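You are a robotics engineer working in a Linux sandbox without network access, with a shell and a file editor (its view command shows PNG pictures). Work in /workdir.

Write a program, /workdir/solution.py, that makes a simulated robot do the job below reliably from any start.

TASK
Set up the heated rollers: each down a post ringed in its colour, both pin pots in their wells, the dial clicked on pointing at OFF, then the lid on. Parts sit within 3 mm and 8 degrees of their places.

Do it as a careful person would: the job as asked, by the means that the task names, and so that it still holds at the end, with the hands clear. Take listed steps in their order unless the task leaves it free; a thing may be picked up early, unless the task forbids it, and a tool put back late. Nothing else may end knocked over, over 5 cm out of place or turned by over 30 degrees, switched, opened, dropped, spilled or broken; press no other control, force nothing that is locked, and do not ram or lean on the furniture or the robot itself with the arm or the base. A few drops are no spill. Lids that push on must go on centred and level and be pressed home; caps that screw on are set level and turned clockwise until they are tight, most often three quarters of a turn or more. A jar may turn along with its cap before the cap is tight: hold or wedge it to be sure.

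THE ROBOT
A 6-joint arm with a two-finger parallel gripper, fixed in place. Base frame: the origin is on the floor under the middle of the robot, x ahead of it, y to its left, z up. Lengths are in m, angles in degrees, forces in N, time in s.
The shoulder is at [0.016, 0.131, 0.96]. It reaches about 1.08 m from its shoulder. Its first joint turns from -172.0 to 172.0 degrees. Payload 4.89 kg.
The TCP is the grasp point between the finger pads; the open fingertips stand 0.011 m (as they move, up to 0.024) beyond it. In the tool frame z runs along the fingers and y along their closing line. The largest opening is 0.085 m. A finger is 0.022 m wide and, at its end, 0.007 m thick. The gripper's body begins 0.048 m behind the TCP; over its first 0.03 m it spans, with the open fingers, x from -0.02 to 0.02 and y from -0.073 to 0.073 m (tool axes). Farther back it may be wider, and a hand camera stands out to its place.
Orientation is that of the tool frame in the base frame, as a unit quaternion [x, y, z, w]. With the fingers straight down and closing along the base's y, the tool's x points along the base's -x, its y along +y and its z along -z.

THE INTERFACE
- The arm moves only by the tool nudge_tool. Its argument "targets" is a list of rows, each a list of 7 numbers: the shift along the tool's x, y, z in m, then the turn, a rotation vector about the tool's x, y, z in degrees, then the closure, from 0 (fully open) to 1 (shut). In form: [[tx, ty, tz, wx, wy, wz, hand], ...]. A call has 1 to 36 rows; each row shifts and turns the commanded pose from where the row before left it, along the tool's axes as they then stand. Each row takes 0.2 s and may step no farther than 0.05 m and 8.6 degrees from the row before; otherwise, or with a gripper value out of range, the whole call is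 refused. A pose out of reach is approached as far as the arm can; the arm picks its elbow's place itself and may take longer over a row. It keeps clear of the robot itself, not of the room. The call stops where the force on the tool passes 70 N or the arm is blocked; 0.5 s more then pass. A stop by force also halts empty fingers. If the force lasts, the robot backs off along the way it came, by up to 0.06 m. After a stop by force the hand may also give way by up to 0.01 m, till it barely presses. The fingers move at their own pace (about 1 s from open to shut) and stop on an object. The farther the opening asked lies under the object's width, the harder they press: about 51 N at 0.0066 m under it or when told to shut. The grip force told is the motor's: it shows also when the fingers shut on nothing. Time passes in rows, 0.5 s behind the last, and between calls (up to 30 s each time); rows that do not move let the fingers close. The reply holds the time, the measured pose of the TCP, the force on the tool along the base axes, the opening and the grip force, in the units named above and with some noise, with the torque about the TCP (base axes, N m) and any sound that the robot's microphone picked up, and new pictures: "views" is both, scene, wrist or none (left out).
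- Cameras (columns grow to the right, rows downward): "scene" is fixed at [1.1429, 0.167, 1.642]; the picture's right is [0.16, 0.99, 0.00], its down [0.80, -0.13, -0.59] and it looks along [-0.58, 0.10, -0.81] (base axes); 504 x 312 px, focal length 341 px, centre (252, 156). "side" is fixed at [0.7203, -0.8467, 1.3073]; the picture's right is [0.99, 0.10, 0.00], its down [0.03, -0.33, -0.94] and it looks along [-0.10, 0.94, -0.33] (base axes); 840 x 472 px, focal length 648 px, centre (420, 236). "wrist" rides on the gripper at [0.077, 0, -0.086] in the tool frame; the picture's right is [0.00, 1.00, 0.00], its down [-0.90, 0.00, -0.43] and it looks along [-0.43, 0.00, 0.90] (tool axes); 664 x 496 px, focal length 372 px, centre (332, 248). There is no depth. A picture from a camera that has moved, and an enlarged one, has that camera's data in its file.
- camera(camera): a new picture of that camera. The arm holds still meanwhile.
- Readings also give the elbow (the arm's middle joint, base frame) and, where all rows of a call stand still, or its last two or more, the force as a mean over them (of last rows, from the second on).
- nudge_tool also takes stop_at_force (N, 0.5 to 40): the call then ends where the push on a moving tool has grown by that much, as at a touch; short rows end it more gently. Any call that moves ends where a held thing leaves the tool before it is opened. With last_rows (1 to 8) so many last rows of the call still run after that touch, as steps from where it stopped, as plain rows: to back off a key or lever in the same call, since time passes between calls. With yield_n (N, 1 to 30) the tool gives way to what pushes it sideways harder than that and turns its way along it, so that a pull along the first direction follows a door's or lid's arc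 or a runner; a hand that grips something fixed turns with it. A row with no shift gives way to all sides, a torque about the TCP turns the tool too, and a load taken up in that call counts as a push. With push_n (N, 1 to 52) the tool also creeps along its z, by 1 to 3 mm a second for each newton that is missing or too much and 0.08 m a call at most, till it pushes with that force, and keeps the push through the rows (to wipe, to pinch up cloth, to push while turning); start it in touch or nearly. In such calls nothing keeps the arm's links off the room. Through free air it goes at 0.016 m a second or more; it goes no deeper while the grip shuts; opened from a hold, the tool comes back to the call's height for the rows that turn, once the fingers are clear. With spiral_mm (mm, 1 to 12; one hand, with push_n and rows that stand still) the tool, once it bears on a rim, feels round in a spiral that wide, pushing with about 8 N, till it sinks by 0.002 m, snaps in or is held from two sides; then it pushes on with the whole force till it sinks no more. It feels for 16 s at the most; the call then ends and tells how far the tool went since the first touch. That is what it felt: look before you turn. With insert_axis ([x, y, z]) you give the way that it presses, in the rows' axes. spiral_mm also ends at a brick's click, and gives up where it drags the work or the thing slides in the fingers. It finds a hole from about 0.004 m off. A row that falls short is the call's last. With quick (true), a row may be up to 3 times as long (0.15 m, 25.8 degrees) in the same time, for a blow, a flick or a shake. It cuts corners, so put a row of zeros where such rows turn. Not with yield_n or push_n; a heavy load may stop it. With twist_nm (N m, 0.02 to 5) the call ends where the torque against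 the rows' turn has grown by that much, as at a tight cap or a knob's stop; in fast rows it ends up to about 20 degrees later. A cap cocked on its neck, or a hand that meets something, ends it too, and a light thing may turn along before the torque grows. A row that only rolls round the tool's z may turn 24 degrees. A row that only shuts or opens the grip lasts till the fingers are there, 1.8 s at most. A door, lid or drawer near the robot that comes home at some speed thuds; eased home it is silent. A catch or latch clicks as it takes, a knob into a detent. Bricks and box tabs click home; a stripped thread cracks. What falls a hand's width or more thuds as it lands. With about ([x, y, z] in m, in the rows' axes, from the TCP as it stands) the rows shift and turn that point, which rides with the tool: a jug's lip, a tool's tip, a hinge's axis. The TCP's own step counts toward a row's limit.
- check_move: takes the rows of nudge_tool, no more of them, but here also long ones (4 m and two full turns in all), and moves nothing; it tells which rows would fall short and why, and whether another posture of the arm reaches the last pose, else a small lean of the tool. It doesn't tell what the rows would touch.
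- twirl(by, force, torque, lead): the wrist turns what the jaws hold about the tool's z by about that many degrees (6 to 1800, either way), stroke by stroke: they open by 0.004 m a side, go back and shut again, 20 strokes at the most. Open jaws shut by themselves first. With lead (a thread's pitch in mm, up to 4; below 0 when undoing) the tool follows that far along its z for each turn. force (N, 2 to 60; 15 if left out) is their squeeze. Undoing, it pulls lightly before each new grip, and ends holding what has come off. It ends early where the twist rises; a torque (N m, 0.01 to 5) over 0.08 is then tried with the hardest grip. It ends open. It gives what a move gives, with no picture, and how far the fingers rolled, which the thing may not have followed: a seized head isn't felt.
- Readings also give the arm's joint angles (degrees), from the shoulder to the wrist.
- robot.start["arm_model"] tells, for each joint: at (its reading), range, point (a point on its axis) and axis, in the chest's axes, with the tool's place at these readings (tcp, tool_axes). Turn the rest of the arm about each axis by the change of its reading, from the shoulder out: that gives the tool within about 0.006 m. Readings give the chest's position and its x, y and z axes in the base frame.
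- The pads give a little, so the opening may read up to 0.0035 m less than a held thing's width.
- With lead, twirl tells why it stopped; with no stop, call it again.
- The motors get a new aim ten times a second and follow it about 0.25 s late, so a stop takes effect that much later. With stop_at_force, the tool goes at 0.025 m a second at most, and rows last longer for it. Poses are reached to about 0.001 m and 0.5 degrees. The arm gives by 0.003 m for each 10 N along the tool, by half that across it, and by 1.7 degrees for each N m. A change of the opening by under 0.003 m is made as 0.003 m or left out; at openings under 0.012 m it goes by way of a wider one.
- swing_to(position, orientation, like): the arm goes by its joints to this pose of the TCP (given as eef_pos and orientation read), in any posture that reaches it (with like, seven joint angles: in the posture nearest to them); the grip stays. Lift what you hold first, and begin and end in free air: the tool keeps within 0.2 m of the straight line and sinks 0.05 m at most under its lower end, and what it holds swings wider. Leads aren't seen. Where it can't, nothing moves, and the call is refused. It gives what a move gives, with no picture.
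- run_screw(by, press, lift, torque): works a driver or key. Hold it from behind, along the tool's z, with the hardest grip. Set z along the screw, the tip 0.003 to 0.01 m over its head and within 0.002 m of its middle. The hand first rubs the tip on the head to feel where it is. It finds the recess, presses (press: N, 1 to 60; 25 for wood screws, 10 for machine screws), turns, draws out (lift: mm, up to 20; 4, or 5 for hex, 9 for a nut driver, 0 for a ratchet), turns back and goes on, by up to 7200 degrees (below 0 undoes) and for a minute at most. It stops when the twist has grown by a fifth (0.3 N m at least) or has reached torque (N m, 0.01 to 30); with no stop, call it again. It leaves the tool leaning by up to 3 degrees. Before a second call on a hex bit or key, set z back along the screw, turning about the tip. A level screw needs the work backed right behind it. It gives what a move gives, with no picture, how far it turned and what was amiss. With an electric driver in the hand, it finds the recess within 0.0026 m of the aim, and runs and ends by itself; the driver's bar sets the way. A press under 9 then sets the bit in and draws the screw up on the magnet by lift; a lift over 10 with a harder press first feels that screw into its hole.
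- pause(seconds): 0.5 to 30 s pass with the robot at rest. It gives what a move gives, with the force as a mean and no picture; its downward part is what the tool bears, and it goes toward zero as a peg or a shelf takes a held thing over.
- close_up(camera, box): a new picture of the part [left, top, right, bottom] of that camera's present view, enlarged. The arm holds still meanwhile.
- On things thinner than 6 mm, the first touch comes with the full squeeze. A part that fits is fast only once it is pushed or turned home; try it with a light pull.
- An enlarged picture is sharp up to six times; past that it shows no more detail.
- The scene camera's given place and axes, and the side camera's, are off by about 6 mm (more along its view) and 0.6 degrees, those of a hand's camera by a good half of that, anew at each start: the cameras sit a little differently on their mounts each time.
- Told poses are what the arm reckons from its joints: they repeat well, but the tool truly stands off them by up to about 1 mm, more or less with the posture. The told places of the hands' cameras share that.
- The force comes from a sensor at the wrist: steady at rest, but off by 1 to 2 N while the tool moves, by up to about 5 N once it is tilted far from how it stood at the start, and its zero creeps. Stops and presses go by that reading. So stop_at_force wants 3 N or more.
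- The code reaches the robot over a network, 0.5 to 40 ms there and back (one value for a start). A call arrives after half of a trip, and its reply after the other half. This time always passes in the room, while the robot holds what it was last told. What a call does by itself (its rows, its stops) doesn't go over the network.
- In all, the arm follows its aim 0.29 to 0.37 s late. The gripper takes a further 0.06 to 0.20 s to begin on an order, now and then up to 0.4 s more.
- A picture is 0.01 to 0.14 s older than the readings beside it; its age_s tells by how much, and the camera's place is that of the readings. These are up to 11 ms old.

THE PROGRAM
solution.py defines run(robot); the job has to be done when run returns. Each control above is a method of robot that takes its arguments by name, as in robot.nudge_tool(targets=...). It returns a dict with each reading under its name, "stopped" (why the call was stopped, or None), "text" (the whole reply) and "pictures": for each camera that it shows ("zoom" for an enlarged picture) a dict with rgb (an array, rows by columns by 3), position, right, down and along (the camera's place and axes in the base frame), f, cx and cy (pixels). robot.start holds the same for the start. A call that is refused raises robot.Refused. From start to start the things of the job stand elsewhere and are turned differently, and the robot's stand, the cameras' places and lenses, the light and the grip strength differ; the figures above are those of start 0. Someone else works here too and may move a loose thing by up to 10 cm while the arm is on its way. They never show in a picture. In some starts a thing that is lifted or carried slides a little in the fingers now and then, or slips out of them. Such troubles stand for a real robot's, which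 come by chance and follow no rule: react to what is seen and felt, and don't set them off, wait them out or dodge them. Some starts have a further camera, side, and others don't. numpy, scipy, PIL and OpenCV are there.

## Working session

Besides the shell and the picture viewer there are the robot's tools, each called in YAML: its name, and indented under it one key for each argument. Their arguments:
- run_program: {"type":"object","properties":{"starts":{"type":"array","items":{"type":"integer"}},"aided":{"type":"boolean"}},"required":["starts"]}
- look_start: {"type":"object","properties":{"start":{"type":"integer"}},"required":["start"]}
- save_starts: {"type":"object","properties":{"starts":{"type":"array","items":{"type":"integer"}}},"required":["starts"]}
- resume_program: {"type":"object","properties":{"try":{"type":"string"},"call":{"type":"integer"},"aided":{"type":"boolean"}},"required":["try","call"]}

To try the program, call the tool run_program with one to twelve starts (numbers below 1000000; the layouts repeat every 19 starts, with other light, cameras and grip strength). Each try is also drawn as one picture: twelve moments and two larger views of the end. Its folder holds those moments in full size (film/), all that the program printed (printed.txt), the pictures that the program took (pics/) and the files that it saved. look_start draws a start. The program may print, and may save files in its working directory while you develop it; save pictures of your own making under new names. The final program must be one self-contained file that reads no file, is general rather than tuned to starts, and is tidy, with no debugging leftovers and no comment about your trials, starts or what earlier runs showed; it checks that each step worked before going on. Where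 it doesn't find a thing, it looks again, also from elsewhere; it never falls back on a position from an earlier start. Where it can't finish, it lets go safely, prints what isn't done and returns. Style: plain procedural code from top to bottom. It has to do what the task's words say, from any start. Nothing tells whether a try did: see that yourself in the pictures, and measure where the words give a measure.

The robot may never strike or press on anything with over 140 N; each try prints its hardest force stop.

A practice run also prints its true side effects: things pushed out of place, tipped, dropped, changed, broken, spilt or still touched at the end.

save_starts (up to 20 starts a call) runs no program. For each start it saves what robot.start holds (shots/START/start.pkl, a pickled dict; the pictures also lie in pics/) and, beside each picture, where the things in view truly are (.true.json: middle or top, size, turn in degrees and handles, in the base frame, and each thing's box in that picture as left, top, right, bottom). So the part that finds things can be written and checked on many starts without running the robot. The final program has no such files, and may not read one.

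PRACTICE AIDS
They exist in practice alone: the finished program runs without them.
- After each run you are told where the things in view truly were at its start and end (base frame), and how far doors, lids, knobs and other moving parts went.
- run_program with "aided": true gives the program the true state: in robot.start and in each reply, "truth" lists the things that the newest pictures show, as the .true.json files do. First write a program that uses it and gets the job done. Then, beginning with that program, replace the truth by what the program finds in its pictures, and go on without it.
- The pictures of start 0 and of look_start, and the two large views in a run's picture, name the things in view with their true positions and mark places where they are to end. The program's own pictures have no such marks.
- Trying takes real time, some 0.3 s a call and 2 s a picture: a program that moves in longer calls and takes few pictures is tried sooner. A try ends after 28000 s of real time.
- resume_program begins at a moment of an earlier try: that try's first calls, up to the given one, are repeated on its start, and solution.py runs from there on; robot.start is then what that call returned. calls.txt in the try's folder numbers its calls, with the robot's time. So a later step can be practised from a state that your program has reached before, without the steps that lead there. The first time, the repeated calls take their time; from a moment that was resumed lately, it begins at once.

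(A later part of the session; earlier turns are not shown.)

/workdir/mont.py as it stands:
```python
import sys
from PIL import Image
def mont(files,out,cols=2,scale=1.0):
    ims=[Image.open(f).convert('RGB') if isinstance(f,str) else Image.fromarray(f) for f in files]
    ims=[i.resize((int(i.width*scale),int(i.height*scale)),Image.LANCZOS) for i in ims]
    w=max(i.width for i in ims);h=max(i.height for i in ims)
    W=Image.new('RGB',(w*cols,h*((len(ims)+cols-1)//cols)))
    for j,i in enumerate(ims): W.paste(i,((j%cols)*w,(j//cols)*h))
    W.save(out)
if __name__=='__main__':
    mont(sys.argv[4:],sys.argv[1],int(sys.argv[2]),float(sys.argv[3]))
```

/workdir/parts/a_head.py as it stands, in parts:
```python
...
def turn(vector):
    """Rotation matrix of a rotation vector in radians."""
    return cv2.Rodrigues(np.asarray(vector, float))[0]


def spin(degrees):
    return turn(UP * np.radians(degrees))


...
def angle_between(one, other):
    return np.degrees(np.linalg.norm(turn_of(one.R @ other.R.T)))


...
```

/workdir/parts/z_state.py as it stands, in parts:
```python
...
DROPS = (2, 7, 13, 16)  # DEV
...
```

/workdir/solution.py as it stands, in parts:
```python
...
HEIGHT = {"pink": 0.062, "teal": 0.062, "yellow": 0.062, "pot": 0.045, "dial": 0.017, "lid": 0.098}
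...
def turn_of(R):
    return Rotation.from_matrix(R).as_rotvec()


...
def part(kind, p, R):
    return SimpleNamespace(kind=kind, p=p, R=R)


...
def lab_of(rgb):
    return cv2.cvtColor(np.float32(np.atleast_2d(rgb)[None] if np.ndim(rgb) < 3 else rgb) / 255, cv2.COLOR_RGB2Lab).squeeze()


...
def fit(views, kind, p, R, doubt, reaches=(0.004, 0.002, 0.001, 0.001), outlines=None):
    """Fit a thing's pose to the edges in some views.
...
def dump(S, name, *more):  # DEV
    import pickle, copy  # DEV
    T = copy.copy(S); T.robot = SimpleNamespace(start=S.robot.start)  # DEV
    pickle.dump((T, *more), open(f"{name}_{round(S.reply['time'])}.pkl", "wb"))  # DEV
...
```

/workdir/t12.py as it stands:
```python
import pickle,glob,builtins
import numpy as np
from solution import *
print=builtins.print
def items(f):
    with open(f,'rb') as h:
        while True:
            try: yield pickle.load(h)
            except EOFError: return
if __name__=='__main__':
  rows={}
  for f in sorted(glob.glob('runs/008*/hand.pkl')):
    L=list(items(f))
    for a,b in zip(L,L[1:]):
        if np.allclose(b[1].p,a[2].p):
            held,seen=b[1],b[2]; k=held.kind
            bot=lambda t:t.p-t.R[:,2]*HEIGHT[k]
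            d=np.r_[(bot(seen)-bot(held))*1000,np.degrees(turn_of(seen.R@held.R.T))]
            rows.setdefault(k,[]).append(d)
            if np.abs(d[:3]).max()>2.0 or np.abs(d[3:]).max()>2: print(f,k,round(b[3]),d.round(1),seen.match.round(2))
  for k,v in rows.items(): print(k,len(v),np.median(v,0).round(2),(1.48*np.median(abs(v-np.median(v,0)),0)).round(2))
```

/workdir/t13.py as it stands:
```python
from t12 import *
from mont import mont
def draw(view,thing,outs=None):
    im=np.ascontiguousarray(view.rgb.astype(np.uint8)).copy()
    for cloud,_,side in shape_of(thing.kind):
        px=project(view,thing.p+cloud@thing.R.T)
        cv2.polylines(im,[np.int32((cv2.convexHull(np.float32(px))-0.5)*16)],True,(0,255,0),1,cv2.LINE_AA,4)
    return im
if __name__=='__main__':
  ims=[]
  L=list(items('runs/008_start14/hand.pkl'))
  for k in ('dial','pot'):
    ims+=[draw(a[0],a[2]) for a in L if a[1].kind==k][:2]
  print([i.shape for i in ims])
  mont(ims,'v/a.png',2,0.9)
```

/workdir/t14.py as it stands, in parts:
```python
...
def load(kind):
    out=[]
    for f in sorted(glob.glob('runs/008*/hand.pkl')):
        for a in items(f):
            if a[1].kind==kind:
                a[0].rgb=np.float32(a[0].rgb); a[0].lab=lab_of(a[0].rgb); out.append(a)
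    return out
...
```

```bash
cd /workdir
for s in 1 2 3 5 6 11; do echo == $s; grep "INDUCED\|STOPPED\|no plan\|PUT BACK\|not done\|stand up\|grasp failed\|not there\|doubts" runs/011_start$s/log.txt | cut -c1-110 | uniq -c | head -24; done; grep -h SLID runs/011*/log.txt | cut -c1-120 | head -30
```

```text
== 1
      1   PUT BACK
      1   INDUCED DROP 26 27 [-0.268 -0.083  0.121]
      1   STOPPED None [0.305 0.669 0.931] thud
      1   INDUCED DROP 3 17 [0.23  0.09  0.137]
      1   STOPPED None [0.779 0.441 0.946] None
      1   review doubts pink (-0.078, 0.052) False
     16   no plan
      1 not done ('pink', 'teal', 'yellow')
== 2
      1   INDUCED DROP 2 15 [ 0.209 -0.015  0.122]
      1   STOPPED None [0.549 0.238 0.932] None
      1   INDUCED DROP 9 13 [-0.053  0.006  0.135]
      1   STOPPED None [0.378 0.438 0.945] None
      1   review doubts pink (-0.078, 0.052) False
      1   review doubts pink (-0.026, 0.052) False
      1   review doubts pink (-0.078, 0.052) False
      1   review doubts pink (-0.026, 0.052) False
      1   review doubts teal (-0.078, 0.0) False
      1   stand up [ 0.38  0.33 -0.86] [-0.65 -0.56 -0.5 ] [ 0.305 -0.004  0.021]
      1   review doubts pink (-0.078, 0.052) False
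      1   review doubts teal (-0.078, 0.0) False
     14   no plan
      1 not done ('pink', 'teal', 'yellow')
== 3
      1   INDUCED DROP 2 10 [-0.211 -0.039  0.122]
      1   STOPPED None [0.378 0.591 0.931] None
      1   review doubts yellow (-0.026, -0.052) False
      1   INDUCED DROP 15 18 [ 0.026 -0.051  0.135]
      1   STOPPED None [0.536 0.414 0.945] None
      2   review doubts pink (-0.078, 0.052) False
      1   review doubts teal (-0.078, 0.0) False
      1   STOPPED stopped in row 12: the held thing left the tool; the commanded pose is now the measured one [0.747 0
      1   review doubts pink (-0.078, 0.052) False
      1   review doubts pink (-0.026, 0.052) False
      1   review doubts pink (-0.078, 0.052) False
      1   review doubts teal (-0.078, 0.0) False
      1   stand up [ 0.07  0.58 -0.81] [0.09 0.8  0.59] [ 0.305 -0.004  0.021]
      1   stand up [ 0.38  0.18 -0.91] [-0.82 -0.39 -0.42] [ 0.305 -0.004  0.021]
      1   stand up [ 0.34  0.41 -0.85] [-0.54 -0.66 -0.53] [ 0.305 -0.004  0.021]
      1   INDUCED DROP 0 13 [ 0.306 -0.004  0.087]
      1   STOPPED None [0.768 0.25  0.896] None
      1   review doubts pink (-0.078, 0.052) False
      1   review doubts yellow (-0.026, -0.052) False
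      1   review doubts yellow (0.026, -0.052) False
      1   review doubts pink (-0.078, 0.052) False
      1   review doubts teal (-0.078, 0.0) False
      1   review doubts yellow (-0.026, -0.052) False
      1   INDUCED DROP 7 17 [ 0.278 -0.09   0.123]
== 5
      1   INDUCED DROP 5 8 [-0.077  0.052  0.121]
      1   STOPPED None [0.429 0.454 0.931] None
      1   STOPPED stopped in row 6: the held thing left the tool; the commanded pose is now the measured one [0.391 0.
      1   review doubts pink (-0.078, 0.052) False
      1   review doubts teal (-0.078, 0.0) False
      1   INDUCED DROP 6 17 [-0.126  0.06   0.136]
      1   STOPPED None [0.4   0.494 0.946] thud
      1   review doubts pink (-0.078, 0.052) False
      1   review doubts teal (-0.078, 0.0) False
      1   stand up [ 0.46 -0.45 -0.76] [ 0.54 -0.54  0.64] [ 0.235 -0.003  0.021]
      1   grasp failed [-0.0085  0.0087  0.0149] stopped in row 12: the force on the tool changed by as much as was as
      1   stand up [ 0.34  0.34 -0.88] [-0.63 -0.61 -0.48] [ 0.235 -0.003  0.021]
      2   review doubts pink (-0.078, 0.052) False
      1   review doubts teal (-0.078, 0.0) False
      1   stand up [ 0.53  0.06 -0.85] [-0.84 -0.09 -0.53] [ 0.235 -0.003  0.021]
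      1   STOPPED stopped in row 4: the held thing left the tool; the commanded pose is now the measured one [0.611 0.
      2   review doubts pink (-0.078, 0.052) False
      1   review doubts teal (-0.078, 0.0) False
      1   INDUCED DROP 3 11 [ 0.209 -0.003  0.135]
      1   STOPPED None [0.592 0.213 0.945] thud
      2   review doubts pink (-0.078, 0.052) False
      1   review doubts teal (-0.078, 0.0) False
      1   stand up [ 0.62 -0.17 -0.77] [ 0.74 -0.21  0.64] [ 0.236 -0.002  0.021]
      1   stand up [ 0.45 -0.45 -0.77] [ 0.55 -0.54  0.64] [ 0.236 -0.002  0.021]
== 6
      1   INDUCED DROP 0 8 [-0.172 -0.003  0.093]
      1   STOPPED None [0.394 0.482 0.903] None
      1   INDUCED DROP 10 15 [0.082 0.044 0.136]
      1   STOPPED None [0.606 0.335 0.946] None
      1   review doubts pink (-0.078, 0.052) False
      1   review doubts teal (-0.078, 0.0) False
      1   stand up [ 0.33  0.35 -0.88] [-0.6  -0.64 -0.48] [ 0.222 -0.003  0.022]
      1   INDUCED DROP 18 23 [-0.02  -0.054  0.155]
      1   STOPPED None [0.466 0.341 0.965] None
      1   review doubts pink (-0.078, 0.052) False
      1   review doubts teal (-0.078, 0.0) False
      3   no plan
      1   INDUCED DROP 15 18 [ 0.146 -0.039  0.075]
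      1   STOPPED None [0.593 0.233 0.884] None
      1   review doubts teal (-0.078, 0.0) False
      1   review doubts yellow (-0.026, -0.052) False
      1   review doubts pink (-0.078, 0.052) False
      1   review doubts teal (-0.078, 0.0) False
      1   review doubts pot (-0.078, -0.052) False
      1   review doubts pot (0.078, -0.052) False
      1   review doubts pink (-0.078, 0.052) False
      1   review doubts teal (-0.078, 0.0) False
      1   review doubts pot (-0.078, -0.052) False
      1   review doubts teal (-0.078, 0.0) False
== 11
      1   INDUCED DROP 3 8 [-0.123  0.025  0.122]
      1   STOPPED None [0.553 0.503 0.931] thud
      2   review doubts yellow (-0.026, -0.052) False
      1   INDUCED DROP 3 15 [ 0.276 -0.001  0.136]
      1   STOPPED None [0.82  0.204 0.945] None
      1   review doubts teal (-0.078, 0.0) False
      1   review doubts pink (-0.078, 0.052) False
      1   review doubts teal (-0.078, 0.0) False
      1   INDUCED DROP 3 12 [-0.173 -0.064  0.123]
      1   STOPPED None [0.454 0.472 0.932] thud
      1   review doubts pink (-0.078, 0.052) False
      1   review doubts teal (-0.078, 0.0) False
      1   not there
      1   no plan
      1   not there
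      1   no plan
      2   not there
      1   review doubts pink (-0.078, 0.052) False
      1   review doubts teal (-0.078, 0.0) False
      1 not done ('pot',)
  hand [0.81 0.44] [-0.6 -1.1 -2.1] [-0.8  0.1 13.6] 4.8 SLID
  hand [0.89 0.27] [-0.6 -1.1 -1.9] [ 0.4 -1.4 14.1] 4.6 SLID
  hand [0.89 0.23] [-1.4 -1.3 -2.1] [-0.4  0.8 17.5] 4.5 SLID
  hand [0.86 1.  ] [-2.1  0.6  0.2] [0.1 1.  0.1] 3.5 SLID
  hand [0.91 0.84] [-2.1 -0.4  0.6] [-0.3  1.6 -1.1] 4.0 SLID
  hand [0.83 0.81] [-3.5 -0.3 -0.4] [-0.   1.8 -1. ] 4.2 SLID
  hand [0.88 0.69] [-1.2 -0.6 -1.4] [-0.1  0.8 -0.5] 2.2 SLID
  hand [0.86 0.72] [-2.  -0.7 -0.7] [-0.1  1.1 -1.2] 3.7 SLID
  hand [0.77 0.72] [-4.8 -0.3  2.7] [-0.8  3.1 -4.1] 6.8 SLID
  hand [0.84 0.8 ] [-1.1  0.8 -0.4] [-0.  -0.8 -0.1] 3.7 SLID
  hand [0.78 0.84] [-1.9  0.8 -0.9] [0.2 0.7 0.8] 3.2 SLID
  hand [0.75 0.84] [-3.6  1.2  0.8] [0.4 1.9 0.8] 5.3 SLID
  hand [0.88 0.98] [-1.   0.3 -1.2] [-0.4  0.8 -0.8] 2.6 SLID
  hand [0.8  0.69] [-2.4  0.1  0.6] [-0.4  1.3 -1.6] 3.9 SLID
  hand [0.8  0.73] [-4.8 -0.   2.4] [-0.3  2.9 -1.3] 7.2 SLID
  hand [0.77 0.8 ] [-1.9  0.8 -0.8] [0.3 0.9 0.9] 2.9 SLID
  hand [0.78 0.83] [-1.9  1.2 -2. ] [0.3 0.5 0.5] 2.1 SLID
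  hand [0.8  0.73] [-2.3  1.1 -1.7] [0.5 1.  1.5] 2.5 SLID
  hand [0.86 0.97] [-1.3 -0.8 -0.6] [-0.2  1.1 -1. ] 2.5 SLID
  hand [0.77 0.8 ] [-2.3  0.3 -0.1] [0.4 1.4 0.8] 3.1 SLID
  hand [0.75 0.98] [-1.4 -0.7 -1.3] [-0.1  0.8 -0.4] 2.1 SLID
  hand [0.8  0.61] [-2.2 -0.6  0.2] [-0.2  1.1 -0.1] 3.8 SLID
  hand [0.94] [18.5  0.4 10.2] [-0.2 -0.8  0. ] 2.5 SLID
  hand [0.72 1.  ] [-1.3  0.4 -1.2] [0.3 1.1 0.1] 2.1 SLID
  hand [0.81 0.5 ] [ 0.9 -0.4 -1.7] [-0.9 -0.1 11.2] 3.3 SLID
  hand [0.69 0.86] [ 0.2  0.1 -1.8] [  0.8   1.4 -11.2] 3.3 SLID
  hand [0.84 1.  ] [-2.4  0.3 -1.5] [-0.2  0.6 -0.6] 2.6 SLID
  hand [0.84 0.81] [-2.4  0.3  0.8] [-0.5  1.2 -1.7] 3.8 SLID
  hand [0.81 0.78] [-2.3 -0.5 -0.1] [0.5 1.6 1.5] 4.7 SLID
  hand [0.58] [-20.7  -0.2   4.6] [ 0.5 -1.5 -0. ] 4.2 SLID
```

```bash
cd /workdir && cat > t15.py <<'E'
from t12 import *
import solution as m
def pairs(pat):
    out=[]
    for f in sorted(glob.glob(pat)):
        L=list(items(f))
        for a,b in zip(L,L[1:]):
            if np.allclose(b[1].p,a[2].p) and a[2].R[2,2]<-0.99 and abs(a[2].p[0])<.004:
                v=b[0]; out.append((f.split('/')[1],round(b[3]),v,part(b[1].kind,b[1].p,b[1].R),a[0]))
    return out
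def prep(v):
    w=SimpleNamespace(**vars(v)); w.rgb=np.float32(v.rgb); w.lab=lab_of(w.rgb); return w
def diff(s,h):
    bot=lambda t:t.p-t.R[:,2]*HEIGHT[t.kind]
    return np.r_[(bot(s)-bot(h))*1000,np.degrees(turn_of(s.R@h.R.T))]
if __name__=='__main__':
    P=pairs('runs/0[01][018]*/hand.pkl'); print(len(P))
    pickle.dump(P,open('/tmp/pairs.pkl','wb'))
    D=[]
    for n,t,v,h,_ in P:
        s=fit([prep(v)],h.kind,h.p,h.R,[0.002, 0.002, 0.002, 0.05, 0.05, 0.1 * (h.kind != "pot")])
        d=diff(s,h); D.append(d)
        if abs(d[:3]).max()>1.8 or abs(d[3:]).max()>2 or s.match.min()<.5: print(len(D)-1,n,t,h.kind,d.round(1),s.match.round(2))
    D=np.array(D); print(np.median(D,0).round(2),(1.48*np.median(abs(D-np.median(D,0)),0)).round(2))
E
time python3 t15.py
```

```text
218
96 008_start7 116 teal [-1.2  0.   1.1  0.   0.2 -4.1] [0.7  0.95]
103 008_start7 370 pink [-0.9  0.5  4.5 -0.1 -0.   2.6] [0.75 1.  ]
120 008_start9 421 dial [ 0.8  0.3 -1.8 -1.   0.3 15.5] [0.62 0.98]
151 011_start1 93 yellow [ 0.  -1.1  0.  -0.  -0.  -2.2] [0.77 0.92]
152 011_start1 109 yellow [-1.5 -0.6 -0.1  0.7 -1.7 -6.6] [0.88 0.62]
163 011_start11 170 pink [-2.5 -0.2  1.9  0.1 -0.9 -0.2] [0.86 0.73]
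183 011_start3 150 yellow [  1.   -0.3  -0.1   0.8   1.4 -11. ] [0.67 0.86]
[-0.26  0.08  0.48 -0.02  0.19 -0.  ] [0.43 0.41 0.44 0.13 0.14 0.27]
real	0m3.815s
user	0m2.681s
sys	0m1.538s
```

```bash
cd /workdir && grep -B22 -A6 "PUT BACK" runs/011_start1/log.txt | cut -c1-230 | grep -v search; cat > t16.py <<'E'
from t15 import *
from t13 import draw
from mont import mont
P=pickle.load(open('/tmp/pairs.pkl','rb'))
ims=[]
for i in (151,152,163,183):
    n,t,v,h,v0=P[i]
    s=fit([prep(v)],h.kind,h.p,h.R,[0.002, 0.002, 0.002, 0.05, 0.05, 0.1])
    ims+=[draw(v0,h)[:,130:-130],draw(v,s)[:,130:-130]]
mont(ims,'v/a.png',4,0.8)
E
python3 t16.py
```

```text
yellow [0.305 0.67  0.798] 66
  inspect yellow [1. 1.] [0.3046 0.6708 0.8007] 0.0 -53.2
  above [0.94 0.99] [0.88 1.  ] [0.3045 0.6707 0.7996] -53.3
  grip 0.024 21.5 [0.1, 0.1, 0.3]
  hand [0.66 0.92] [-0.4  0.8 -2.6] [-0.  -0.  -0.5] 0.024
  case [0.2 0.9 0.9 0.9 0.4 0.8 0.9 0.5 0.  0.9 0.2] [-0.1  0.2  0. ] -0.01
  hand [0.81 0.44] [-0.6 -1.1 -2.1] [-0.8  0.1 13.6] 4.8 SLID
  down 43.5 True [0.4, 0.7, 0.6] None
  push 10 {'spiral_mm': 3} [0.4961 0.5249 0.913 ] [0.3, -0.4, 0.8] None stopped in row 12: it sank and bears again, or is held from two sides; the commanded pose is now the measured one
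  after spiral [-1.3  3.4 43. ] [0.2, -0.1, 0.4]
  hand [0.89 0.27] [-0.6 -1.1 -1.9] [ 0.4 -1.4 14.1] 4.6 SLID
  down 43.1 True [0.1, 0.7, 0.6] None
  push 10 {'spiral_mm': 3} [0.497  0.5189 0.9127] [0.3, 0.7, -0.5] None stopped in row 12: it sank and bears again, or is held from two sides; the commanded pose is now the measured one
  after spiral [-0.4 -2.8 42.8] [0.3, 0.4, -0.5]
  hand [0.89 0.23] [-1.4 -1.3 -2.1] [-0.4  0.8 17.5] 4.5 SLID
  down 43.0 True [0.7, 0.1, 0.1] None
  push 10 {'spiral_mm': 3} [0.4973 0.5176 0.9124] [0.2, 0.0, -0.1] None stopped in row 12: it sank and bears again, or is held from two sides; the commanded pose is now the measured one
  after spiral [-0.1 -4.2 42.6] [0.1, -0.2, -0.2]
  PUT BACK
  INDUCED DROP 26 27 [-0.268 -0.083  0.121]
  STOPPED None [0.305 0.669 0.931] thud
calib 8 [0.79 0.93 0.92 0.92 0.88 0.91 0.93 0.93 0.91 0.89 0.89] [ 0.11 -0.5   0.67] [-0.05 -0.04 -0.02] [0.5517 0.5379 0.8092] -44.48
  TAKE STOCK
  review 0 []
  review 0 []
```

View /workdir/v/a.png

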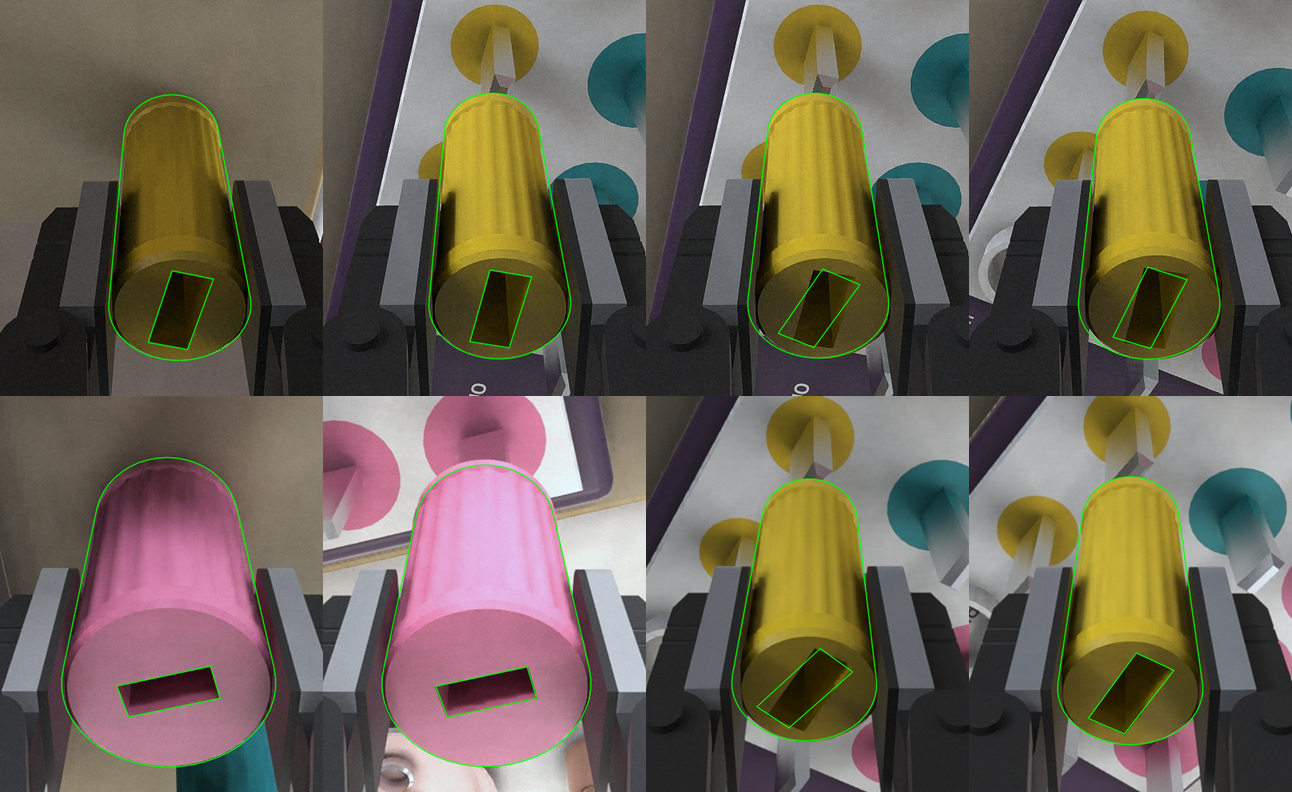

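```bash
cd /workdir && cat > t17.py <<'E'
from t15 import *
import time
P=pickle.load(open('/tmp/pairs.pkl','rb'))
P=[p for i,p in enumerate(P) if i not in (96,103,120,152,183)]
def est(view,held,doubt,reaches,turns,sinks):
    kind=held.kind
    T=turns if kind not in('pot','lid') else (0,)
    fits=[fit([view],kind,held.p+[0,0,s],held.R@spin(t),doubt[:5]+[doubt[5]*(kind!='pot')],reaches) for s in sinks for t in T]
    return max(fits,key=lambda f:f.match.sum()-0.002*angle_between(f,held)-15*np.linalg.norm(f.p-held.p))
rng=np.random.default_rng(0)
for doubt,reaches in [([.002,.001,.003,.02,.05,.1],(.004,.002,.001,.001)),([.001,.001,.003,.01,.02,.1],(.003,.002,.001,.001))]:
  for pert in (0,1):
    D=[];t0=time.time()
    for n,t,v,h,_ in P[::1 if pert==0 else 2]:
        h0=h
        if pert:
            Q=turn([0,np.radians(rng.uniform(-5,5)),0]); c=np.array([0,0,.012])
            h0=part(h.kind,c+Q@(h.p-c)+[rng.uniform(-.002,.002),0,-rng.uniform(0,.009)],Q@h.R@spin(rng.uniform(-22,22)*(h.kind not in('pot','lid'))))
        s=est(prep(v),h0,doubt,reaches,(0,-14,14),(0,.006))
        d=diff(s,h); D.append(d)
        if np.hypot(*d[:2])>2.2 or abs(d[2])>2.5 or abs(d[3:]).max()>2.5: print('  ',n,t,h.kind,d.round(1),s.match.round(2))
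    D=np.array(D); print(doubt,pert,np.median(D,0).round(2),(1.48*np.median(abs(D-np.median(D,0)),0)).round(2),round((time.time()-t0)/len(D),2))
E
python3 t17.py
```

```text
   008_start10 63 yellow [-0.7  0.9  0.3 -0.6 -0.2  8.4] [0.75 0.58]
   008_start11 90 yellow [-0.4 -0.3  1.4 -0.3  0.  -4.5] [0.64 0.88]
   008_start11 235 pink [-0.6  0.4  1.2 -0.3  0.4 -5.5] [0.81 0.78]
   008_start11 268 yellow [-0.3 -0.4  0.6 -0.1  0.2 -4.2] [0.78 0.94]
   008_start11 303 teal [-0.6  0.9  0.2  0.2 -0.1  6.2] [0.77 0.88]
   008_start11 335 teal [-0.6  0.7  0.   0.2 -0.1  4.9] [0.72 0.92]
   008_start11 367 pink [-0.2  0.   0.1  0.4  0.   5.3] [0.77 0.83]
   008_start13 60 yellow [-0.2  0.2  0.6 -0.2 -0.4 -7.2] [0.69 0.7 ]
   008_start13 146 pink [-0.9 -0.1  1.5 -0.2  0.6 -2.8] [0.83 0.98]
   008_start13 178 pink [-0.3  0.5  1.  -0.3  0.7 -3.3] [0.83 0.98]
   008_start13 269 teal [-0.5  0.1  1.2 -0.4  0.5 -5.7] [0.78 0.88]
   008_start14 413 pink [ 0.1 -0.4  1.2 -0.1  0.6 -5.1] [0.82 0.91]
   008_start15 378 teal [-0.8  0.8  0.8 -0.4 -0.  -6.1] [0.78 0.81]
   008_start16 284 yellow [-0.1 -0.5  0.3 -0.1  0.1 -3.9] [0.69 0.89]
   008_start17 67 yellow [-0.6  0.1  0.2 -0.  -0.  -4.7] [0.59 0.94]
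   008_start17 181 pink [0.2 0.1 1.9 0.2 0.6 6.5] [0.84 0.86]
   008_start17 269 teal [-0.3 -0.4  0.5 -0.1  0.1 -4.6] [0.73 0.86]
   008_start18 60 yellow [-0.4  0.6  0.3 -0.4 -0.4 -8. ] [0.67 0.59]
   008_start18 146 pink [-1.2  0.1  1.5 -0.4  0.4 -4.6] [0.78 0.81]
   008_start18 204 teal [-0.3  0.6  1.5 -0.4  0.8 -5.4] [0.83 0.86]
   008_start18 233 pink [-0.9  0.7  1.6 -0.4  0.4 -4.8] [0.78 0.83]
   008_start18 264 teal [ 0.4 -0.1  1.2 -0.   0.7 -3.6] [0.77 0.94]
   008_start8 59 yellow [ 0.2  0.3  0.7  0.2 -0.1  7.6] [0.75 0.67]
   008_start9 90 pink [-1.   0.   1.2 -0.1  0.5 -2.9] [0.91 0.95]
   008_start9 120 pink [-0.4 -0.2  1.9 -0.3  0.4 -5.2] [0.73 0.78]
   008_start9 180 pink [-0.8  0.2  1.3 -0.4  0.3 -5.1] [0.76 0.91]
   008_start9 244 teal [-1.1  0.1  0.8 -0.5  0.3 -5.1] [0.75 0.81]
   008_start9 274 teal [-1.1 -0.6  1.1 -0.3  0.2 -5.1] [0.68 0.83]
   010_start13 151 yellow [-0.2  0.4 -0.3 -0.  -0.4 -6.5] [0.77 0.72]
   010_start13 313 teal [-0.9 -0.1  1.   0.1  0.3  5.2] [0.73 0.94]
   010_start13 349 yellow [ 0.1  0.2  0.4 -0.2 -0.3 -6.5] [0.73 0.72]
   010_start13 386 teal [-0.1  0.1 -0.  -0.5 -0.  -5. ] [0.73 0.84]
   010_start17 158 yellow [-1.2  0.9  0.3 -0.1  0.  -4.5] [0.62 0.91]
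   010_start17 185 pink [-2.4  0.7  2.4 -0.3 -0.6  0.2] [0.73 1.  ]
   010_start17 296 pink [ 0.3 -0.   1.3  0.1  0.6  5.8] [0.81 0.88]
   010_start17 325 teal [-0.1 -0.1  1.2  0.1  0.5  4.6] [0.77 0.94]
   010_start17 396 teal [-0.5 -0.3  0.4 -0.2 -0.  -4.6] [0.72 0.84]
   010_start17 504 teal [-0.1 -0.1  0.2 -0.2  0.1 -4.8] [0.69 0.88]
   011_start1 93 yellow [-0.1 -1.1  0.2 -0.2  0.  -5.5] [0.77 0.92]
   011_start1 458 teal [-0.1  0.5  1.1 -0.1  0.6 -2.7] [0.83 0.98]
   011_start11 85 yellow [ 0.6 -0.6  0.3 -0.3  0.2 -5.1] [0.72 0.88]
   011_start11 170 pink [-2.6 -0.2  2.1  0.  -0.9 -0.1] [0.83 0.77]
   011_start11 345 pink [-0.2  0.3  0.9 -0.2  0.1 -4.8] [0.83 0.8 ]
   011_start11 422 teal [-0.5  0.5  0.4  0.3 -0.   5.7] [0.73 0.88]
   011_start11 455 teal [-0.7  0.8 -0.2  0.4 -0.1  5. ] [0.75 0.92]
   011_start11 487 pink [-0.4  0.1 -0.5  0.3 -0.1  5. ] [0.72 0.88]
   011_start2 243 pink [-0.2 -0.1  1.4 -0.1  0.7 -3.8] [0.81 1.  ]
   011_start3 393 pink [-0.8  0.3  1.4 -0.3  0.5 -3.6] [0.77 0.95]
   011_start5 189 teal [-0.4  0.1  0.5 -0.4 -0.1 -6.1] [0.78 0.8 ]
   011_start5 334 teal [-1.6  0.8  0.5  0.1 -0.2  4.5] [0.7  0.89]
   011_start5 366 pink [-1.2  1.   0.7  0.1  0.1  4.4] [0.75 0.83]
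   011_start5 397 teal [-0.7  0.   1.9 -0.5  0.4 -5.2] [0.75 0.83]
   011_start5 428 pink [-0.9 -0.3  1.7 -0.5  0.5 -5.2] [0.78 0.78]
   011_start5 714 teal [-0.6 -0.1  0.6  0.1  0.3 -3. ] [0.78 0.77]
   011_start6 75 yellow [ 0.3 -0.2  0.4 -0.4 -0.1 -7.5] [0.86 0.7 ]
   011_start6 138 pink [-0.4  0.1  1.7 -0.   0.3 -5.3] [0.83 0.69]
   011_start6 166 teal [-0.1 -0.2  1.1 -0.   0.3 -5.6] [0.83 0.7 ]
[0.002, 0.001, 0.003, 0.02, 0.05, 0.1] 0 [-0.36  0.08  0.69 -0.03  0.26 -0.11] [0.39 0.4  0.65 0.15 0.25 0.97] 0.04
   008_start10 63 yellow [-1.5  0.9  2.4 -0.5  0.7  4.6] [0.77 0.62]
   008_start11 367 pink [-0.3  0.1 -0.1  0.3 -0.2  2.8] [0.72 0.91]
   008_start13 389 pot [-1.   0.4  2.2 -0.2  2.9 -0. ] [0.75]
   008_start15 150 pink [-0.5 -0.1  0.4 -0.2 -0.5 -3.4] [0.72 0.8 ]
   008_start18 60 yellow [-0.5  0.6  0.7 -0.3  0.  -3.4] [0.64 0.69]
   008_start18 116 pink [-0.8  0.3  1.6 -0.2  0.7 -2.6] [0.86 0.97]
   008_start18 176 yellow [-0.6  0.5  0.4 -0.2  0.6 -3.3] [0.72 1.  ]
   008_start18 233 pink [-0.7  0.7  0.9 -0.4 -0.  -4.8] [0.77 0.81]
   008_start8 115 pink [-0.4  0.2  1.  -0.2  0.2 -3.8] [0.7  0.81]
   008_start9 60 yellow [ 0.   0.3 -1.3 -0.3 -2.   4.5] [0.64 0.45]
   008_start9 120 pink [-0.4 -0.1  2.1 -0.3  0.6 -4.7] [0.75 0.78]
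   008_start9 180 pink [-1.3  0.2  2.6 -0.3  1.2 -0.7] [0.75 0.84]
   008_start9 457 lid [-3.4 -0.7  0.7  0.5 -1.9 -1.3] [0.61 0.46]
   010_start13 386 teal [-0.3  0.1  0.6 -0.5  0.5 -4.4] [0.73 0.91]
   010_start17 396 teal [-0.3 -0.3 -0.  -0.2 -0.3 -4.5] [0.69 0.84]
   010_start17 504 teal [-0.3 -0.   0.9 -0.3  0.6 -4.5] [0.73 0.92]
   011_start1 93 yellow [ 0.2 -1.1 -0.5 -0.2 -0.4 -5.2] [0.77 0.95]
   011_start2 501 yellow [-1.  -0.4  2.8 -0.   0.8 -2.8] [0.73 0.64]
   011_start3 135 yellow [-0.5  0.8  1.1 -0.2  0.2 -2.5] [0.69 0.94]
   011_start5 88 yellow [-0.1  0.2  1.4 -0.3  0.  -6.9] [0.86 0.66]
   011_start5 189 teal [-0.4  0.1  0.5 -0.4  0.  -5.6] [0.8 0.8]
   011_start5 334 teal [-1.5  0.8  0.3  0.1 -0.3  4.8] [0.7  0.88]
   011_start5 397 teal [-0.9  0.1  2.6 -0.6  1.  -3.5] [0.73 0.86]
   011_start5 714 teal [-0.3 -0.2 -0.1  0.3 -0.1  4. ] [0.7  0.69]
   011_start6 138 pink [-0.3  0.1  0.6 -0.1 -0.7 -6.1] [0.72 0.7 ]
[0.002, 0.001, 0.003, 0.02, 0.05, 0.1] 1 [-0.37  0.06  0.53 -0.02  0.18 -0.3 ] [0.44 0.44 0.65 0.21 0.38 0.85] 0.04
   008_start10 63 yellow [-0.6  0.9  0.3 -0.5 -0.2  8.7] [0.7  0.59]
   008_start11 235 pink [-0.3  0.3  0.4 -0.3 -0.1 -5.2] [0.83 0.75]
   008_start11 268 yellow [-0.2 -0.4  0.4 -0.1  0.  -4.2] [0.75 0.92]
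   008_start11 303 teal [-0.6  0.9  0.1  0.2 -0.2  6. ] [0.77 0.86]
   008_start11 335 teal [-0.5  0.7 -0.1  0.2 -0.2  4.7] [0.72 0.92]
   008_start11 367 pink [-0.2  0.1  0.1  0.3 -0.   4.8] [0.72 0.86]
   008_start13 60 yellow [-0.3  0.2  0.8 -0.2 -0.3 -6.8] [0.66 0.72]
   008_start13 269 teal [-0.1  0.   0.2 -0.3  0.  -4.7] [0.72 0.89]
   008_start14 413 pink [ 0.2 -0.4  0.9 -0.1  0.4 -4.7] [0.8  0.91]
   008_start16 225 pink [-0.1 -0.2  0.3  0.   0.3 -3.1] [0.84 0.94]
   008_start16 284 yellow [-0.1 -0.5  0.2 -0.   0.1 -3.2] [0.67 0.92]
   008_start17 67 yellow [-0.5  0.1 -0.1 -0.  -0.1 -4.6] [0.56 0.94]
   008_start17 181 pink [0.3 0.1 1.5 0.1 0.3 6.3] [0.81 0.86]
   008_start17 269 teal [-0.2 -0.4  0.3 -0.1  0.  -4.5] [0.73 0.86]
   008_start18 60 yellow [-0.3  0.6  0.3 -0.3 -0.3 -7.6] [0.64 0.61]
   008_start18 146 pink [-0.9  0.   0.9 -0.3  0.  -4.7] [0.75 0.8 ]
   008_start18 204 teal [-0.1  0.6  0.7 -0.3  0.2 -5.2] [0.77 0.84]
   008_start18 233 pink [-0.6  0.7  0.8 -0.2 -0.1 -4.5] [0.78 0.81]
   008_start18 264 teal [ 0.5 -0.1  0.9  0.1  0.3  5.9] [0.78 0.89]
   008_start7 176 teal [-1.2  0.6  0.1 -0.1 -0.1 -2.9] [0.66 0.95]
   008_start7 299 teal [ 0.4  0.1  1.3 -0.1  0.5 -3.6] [0.78 0.91]
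   008_start8 59 yellow [0.1 0.4 0.9 0.2 0.  7.5] [0.75 0.67]
   008_start8 115 pink [-0.5  0.2  1.  -0.2  0.1 -5.4] [0.77 0.8 ]
   008_start9 120 pink [-0.4 -0.2  1.9 -0.2  0.3 -5.1] [0.75 0.78]
   008_start9 180 pink [-0.8  0.1  1.1 -0.3  0.1 -5.2] [0.75 0.86]
   008_start9 244 teal [-0.8  0.   0.3 -0.3 -0.  -4.9] [0.68 0.81]
   010_start13 151 yellow [-0.2  0.4 -0.1  0.  -0.2 -6. ] [0.75 0.72]
   010_start13 386 teal [-0.1  0.  -0.1 -0.3 -0.  -4.9] [0.7  0.84]
   010_start17 296 pink [0.4 0.  1.1 0.1 0.3 6. ] [0.8  0.86]
   010_start17 504 teal [-0.  -0.1  0.1 -0.1  0.  -4.7] [0.69 0.88]
   011_start1 93 yellow [-0.  -1.1  0.2 -0.2  0.  -5.5] [0.78 0.92]
   011_start1 551 teal [-0.6 -0.7  0.6 -0.2 -0.2 -5.8] [0.78 0.75]
   011_start11 85 yellow [ 0.5 -0.7  0.5 -0.3  0.3 -5.1] [0.73 0.88]
   011_start11 170 pink [-1.7 -0.3  1.6  0.1 -0.9 -7.1] [0.81 0.73]
   011_start11 345 pink [-0.1  0.2  0.8 -0.2  0.  -4.8] [0.81 0.8 ]
   011_start11 422 teal [-0.5  0.5  0.2  0.2 -0.1  5.1] [0.73 0.86]
   011_start11 455 teal [-0.7  0.8 -0.4  0.3 -0.3  5. ] [0.73 0.91]
   011_start11 487 pink [-0.4  0.2 -0.6  0.2 -0.2  4.8] [0.7  0.88]
   011_start3 514 teal [-0.4 -1.2  0.7  0.2 -0.   3.6] [0.73 0.95]
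   011_start3 648 yellow [-0.3  0.4  0.8 -0.2 -0.2 -5. ] [0.61 0.72]
   011_start5 88 yellow [-0.   0.1  1.  -0.2 -0.2 -7.6] [0.8  0.64]
   011_start5 189 teal [-0.3 -0.   0.4 -0.3 -0.2 -6. ] [0.8  0.81]
   011_start5 224 yellow [-0.5  0.   0.6 -0.4 -0.3 -7.2] [0.81 0.69]
   011_start5 334 teal [-1.4  0.8  0.1  0.  -0.5  4.9] [0.69 0.88]
   011_start5 366 pink [-1.   1.   0.3  0.1 -0.1  4.7] [0.75 0.86]
   011_start5 397 teal [-0.4 -0.1  1.3 -0.4  0.1 -5.1] [0.72 0.81]
   011_start5 428 pink [-0.6 -0.5  0.8 -0.3  0.1 -5.4] [0.73 0.77]
   011_start5 714 teal [-0.4 -0.1  0.2  0.1  0.1 -3.5] [0.77 0.75]
   011_start6 75 yellow [ 0.2 -0.3  0.6 -0.3  0.  -7.1] [0.84 0.73]
   011_start6 138 pink [-0.2  0.1  1.  -0.  -0.  -4.5] [0.75 0.75]
   011_start6 497 pink [-0.2  0.5  0.8 -0.2  0.1 -5.7] [0.81 0.78]
[0.001, 0.001, 0.003, 0.01, 0.02, 0.1] 0 [-0.25  0.04  0.41 -0.02  0.1  -0.07] [0.37 0.41 0.46 0.1  0.16 1.18] 0.04
   008_start10 63 yellow [-1.9  0.3 -0.7 -0.  -3.1 -1.4] [0.67 0.55]
   008_start11 117 pink [-0.1 -0.3  0.2  0.1  0.4  4.8] [0.83 0.8 ]
   008_start11 303 teal [-0.4  0.9 -0.3  0.2 -0.4  6.2] [0.73 0.84]
   008_start13 88 pink [-1.3  0.2  2.9 -0.1  1.4 -1.2] [0.91 1.  ]
   008_start13 269 teal [-0.6  0.   1.4 -0.3  0.7 -4.9] [0.75 0.92]
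   008_start13 460 lid [ 2.2 -0.7  0.   0.4  0.7  0.3] [0.5 0.5]
   008_start14 413 pink [-3.7 -0.5  0.7  0.3 -3.5 -2.1] [0.47 0.86]
   008_start14 471 pot [ 2.2  0.1 -0.   0.   3.1  0. ] [0.62]
   008_start14 538 lid [ 5.2 -0.5 -2.3  0.3  3.   0.2] [0.62 0.2 ]
   008_start15 150 pink [-0.6 -0.1  0.3 -0.3 -0.6  3.8] [0.72 0.72]
   008_start15 208 yellow [-0.6 -0.2 -0.9  0.2 -1.   5.1] [0.72 0.81]
   008_start15 502 lid [ 3.9 -0.5  1.2 -0.   2.8 -0.3] [0.75 0.29]
   008_start16 428 pot [-3.4  1.2 -5.8 -0.1 -3.5  0. ] [0.42]
   008_start16 504 lid [ 3.6 -1.3 -1.7  0.3  3.4 -0.5] [0.53 0.42]
   008_start17 151 pink [ 1.2 -0.3  0.8  0.6  2.5  0.6] [0.55 1.  ]
   008_start18 60 yellow [-3.6  0.4  0.2 -0.2 -3.9 -1.1] [0.59 0.56]
   008_start18 116 pink [-0.6  0.4  1.6 -0.3  1.  -2.6] [0.89 0.97]
   008_start18 233 pink [-2.1  0.4 -1.  -0.6 -3.5  3.5] [0.48 0.52]
   008_start18 396 pot [-3.7  0.5  1.4 -0.1 -4.4  0. ] [0.62]
   008_start18 457 dial [-0.5 -1.2 -0.1  0.4 -2.7 -0.1] [0.81 0.97]
   008_start7 63 yellow [-1.6  0.2  2.1 -0.3  0.7 -4.9] [0.8 0.8]
   008_start7 267 yellow [ 4.2 -0.4 -1.   0.2  3.8 -2.9] [0.58 0.73]
   008_start8 59 yellow [-3.5  0.3  1.  -0.1 -3.4  4.3] [0.69 0.58]
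   008_start8 115 pink [-0.4  0.2  1.  -0.1  0.2 -4. ] [0.73 0.8 ]
   008_start9 60 yellow [-4.1 -0.1  0.9  0.3 -3.5 -8. ] [0.56 0.56]
   008_start9 120 pink [ 2.8 -1.1  1.2  0.5  3.1 -1.8] [0.4 0.8]
   008_start9 180 pink [-1.1  0.2  0.7 -0.3 -0.6 -5.3] [0.73 0.84]
   008_start9 244 teal [-1.3  0.   1.9 -0.6  1.3 -6.5] [0.77 0.8 ]
   008_start9 304 teal [-4.9  0.1  2.6 -0.  -3.1 -0.8] [0.49 1.  ]
   008_start9 364 pot [-0.3 -0.   2.1 -0.   3.6 -0. ] [0.8]
   008_start9 457 lid [-7.9  0.2  2.2 -0.2 -4.1  0.2] [0.72 0.24]
   010_start13 462 pink [-2.7 -0.5  1.3  0.3 -1.6 -1.2] [0.64 0.98]
   010_start13 544 pot [ 1.4 -0.2 -0.1  0.1  3.3  0. ] [0.59]
   010_start17 325 teal [ 0.  -0.1  0.9  0.   0.3  3.4] [0.73 0.95]
   010_start17 396 teal [-0.3 -0.3  0.1 -0.2 -0.1 -4.3] [0.67 0.84]
   010_start17 504 teal [-0.1 -0.   0.9 -0.3  0.9 -3. ] [0.72 0.81]
   010_start17 623 pot [ 4.1  0.1 -8.1  0.1  4.1  0. ] [0.5]
   010_start17 695 dial [-1.1 -1.   0.5  0.4 -3.  -0.1] [0.8  0.95]
   011_start11 85 yellow [-0.6 -1.1 -4.8 -0.  -4.3  1.7] [0.44 0.64]
   011_start2 501 yellow [-3.2 -0.3 -4.5  0.4 -1.3 -2.5] [0.5  0.41]
   011_start3 135 yellow [-0.4  0.6  0.1 -0.1 -0.6 -3.5] [0.73 0.88]
   011_start3 393 pink [-2.5 -0.   0.2  0.2 -2.4 -1.7] [0.61 0.94]
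   011_start3 940 pot [-0.2  0.5  1.8 -0.1  2.6 -0. ] [0.7]
   011_start5 88 yellow [ 2.6 -0.5  4.2  0.5  4.9  2.1] [0.38 0.78]
   011_start5 189 teal [-0.  -0.1 -0.6 -0.3 -0.8 -8.1] [0.78 0.73]
   011_start6 138 pink [-2.3  0.2  2.  -0.1 -1.1  0.5] [0.81 0.64]
   011_start6 198 pink [-2.1  0.5 -1.2 -0.5 -3.7 -1.3] [0.64 0.58]
   011_start6 385 teal [-0.5  0.4 -2.7 -0.5 -2.5 -0.6] [0.77 0.62]
   011_start6 497 pink [ 0.1  0.4 -0.2 -0.2 -0.4 -4.9] [0.73 0.75]
[0.001, 0.001, 0.003, 0.01, 0.02, 0.1] 1 [-0.4   0.02  0.65 -0.04  0.26 -0.23] [0.63 0.47 1.15 0.16 1.26 1.26] 0.04
```

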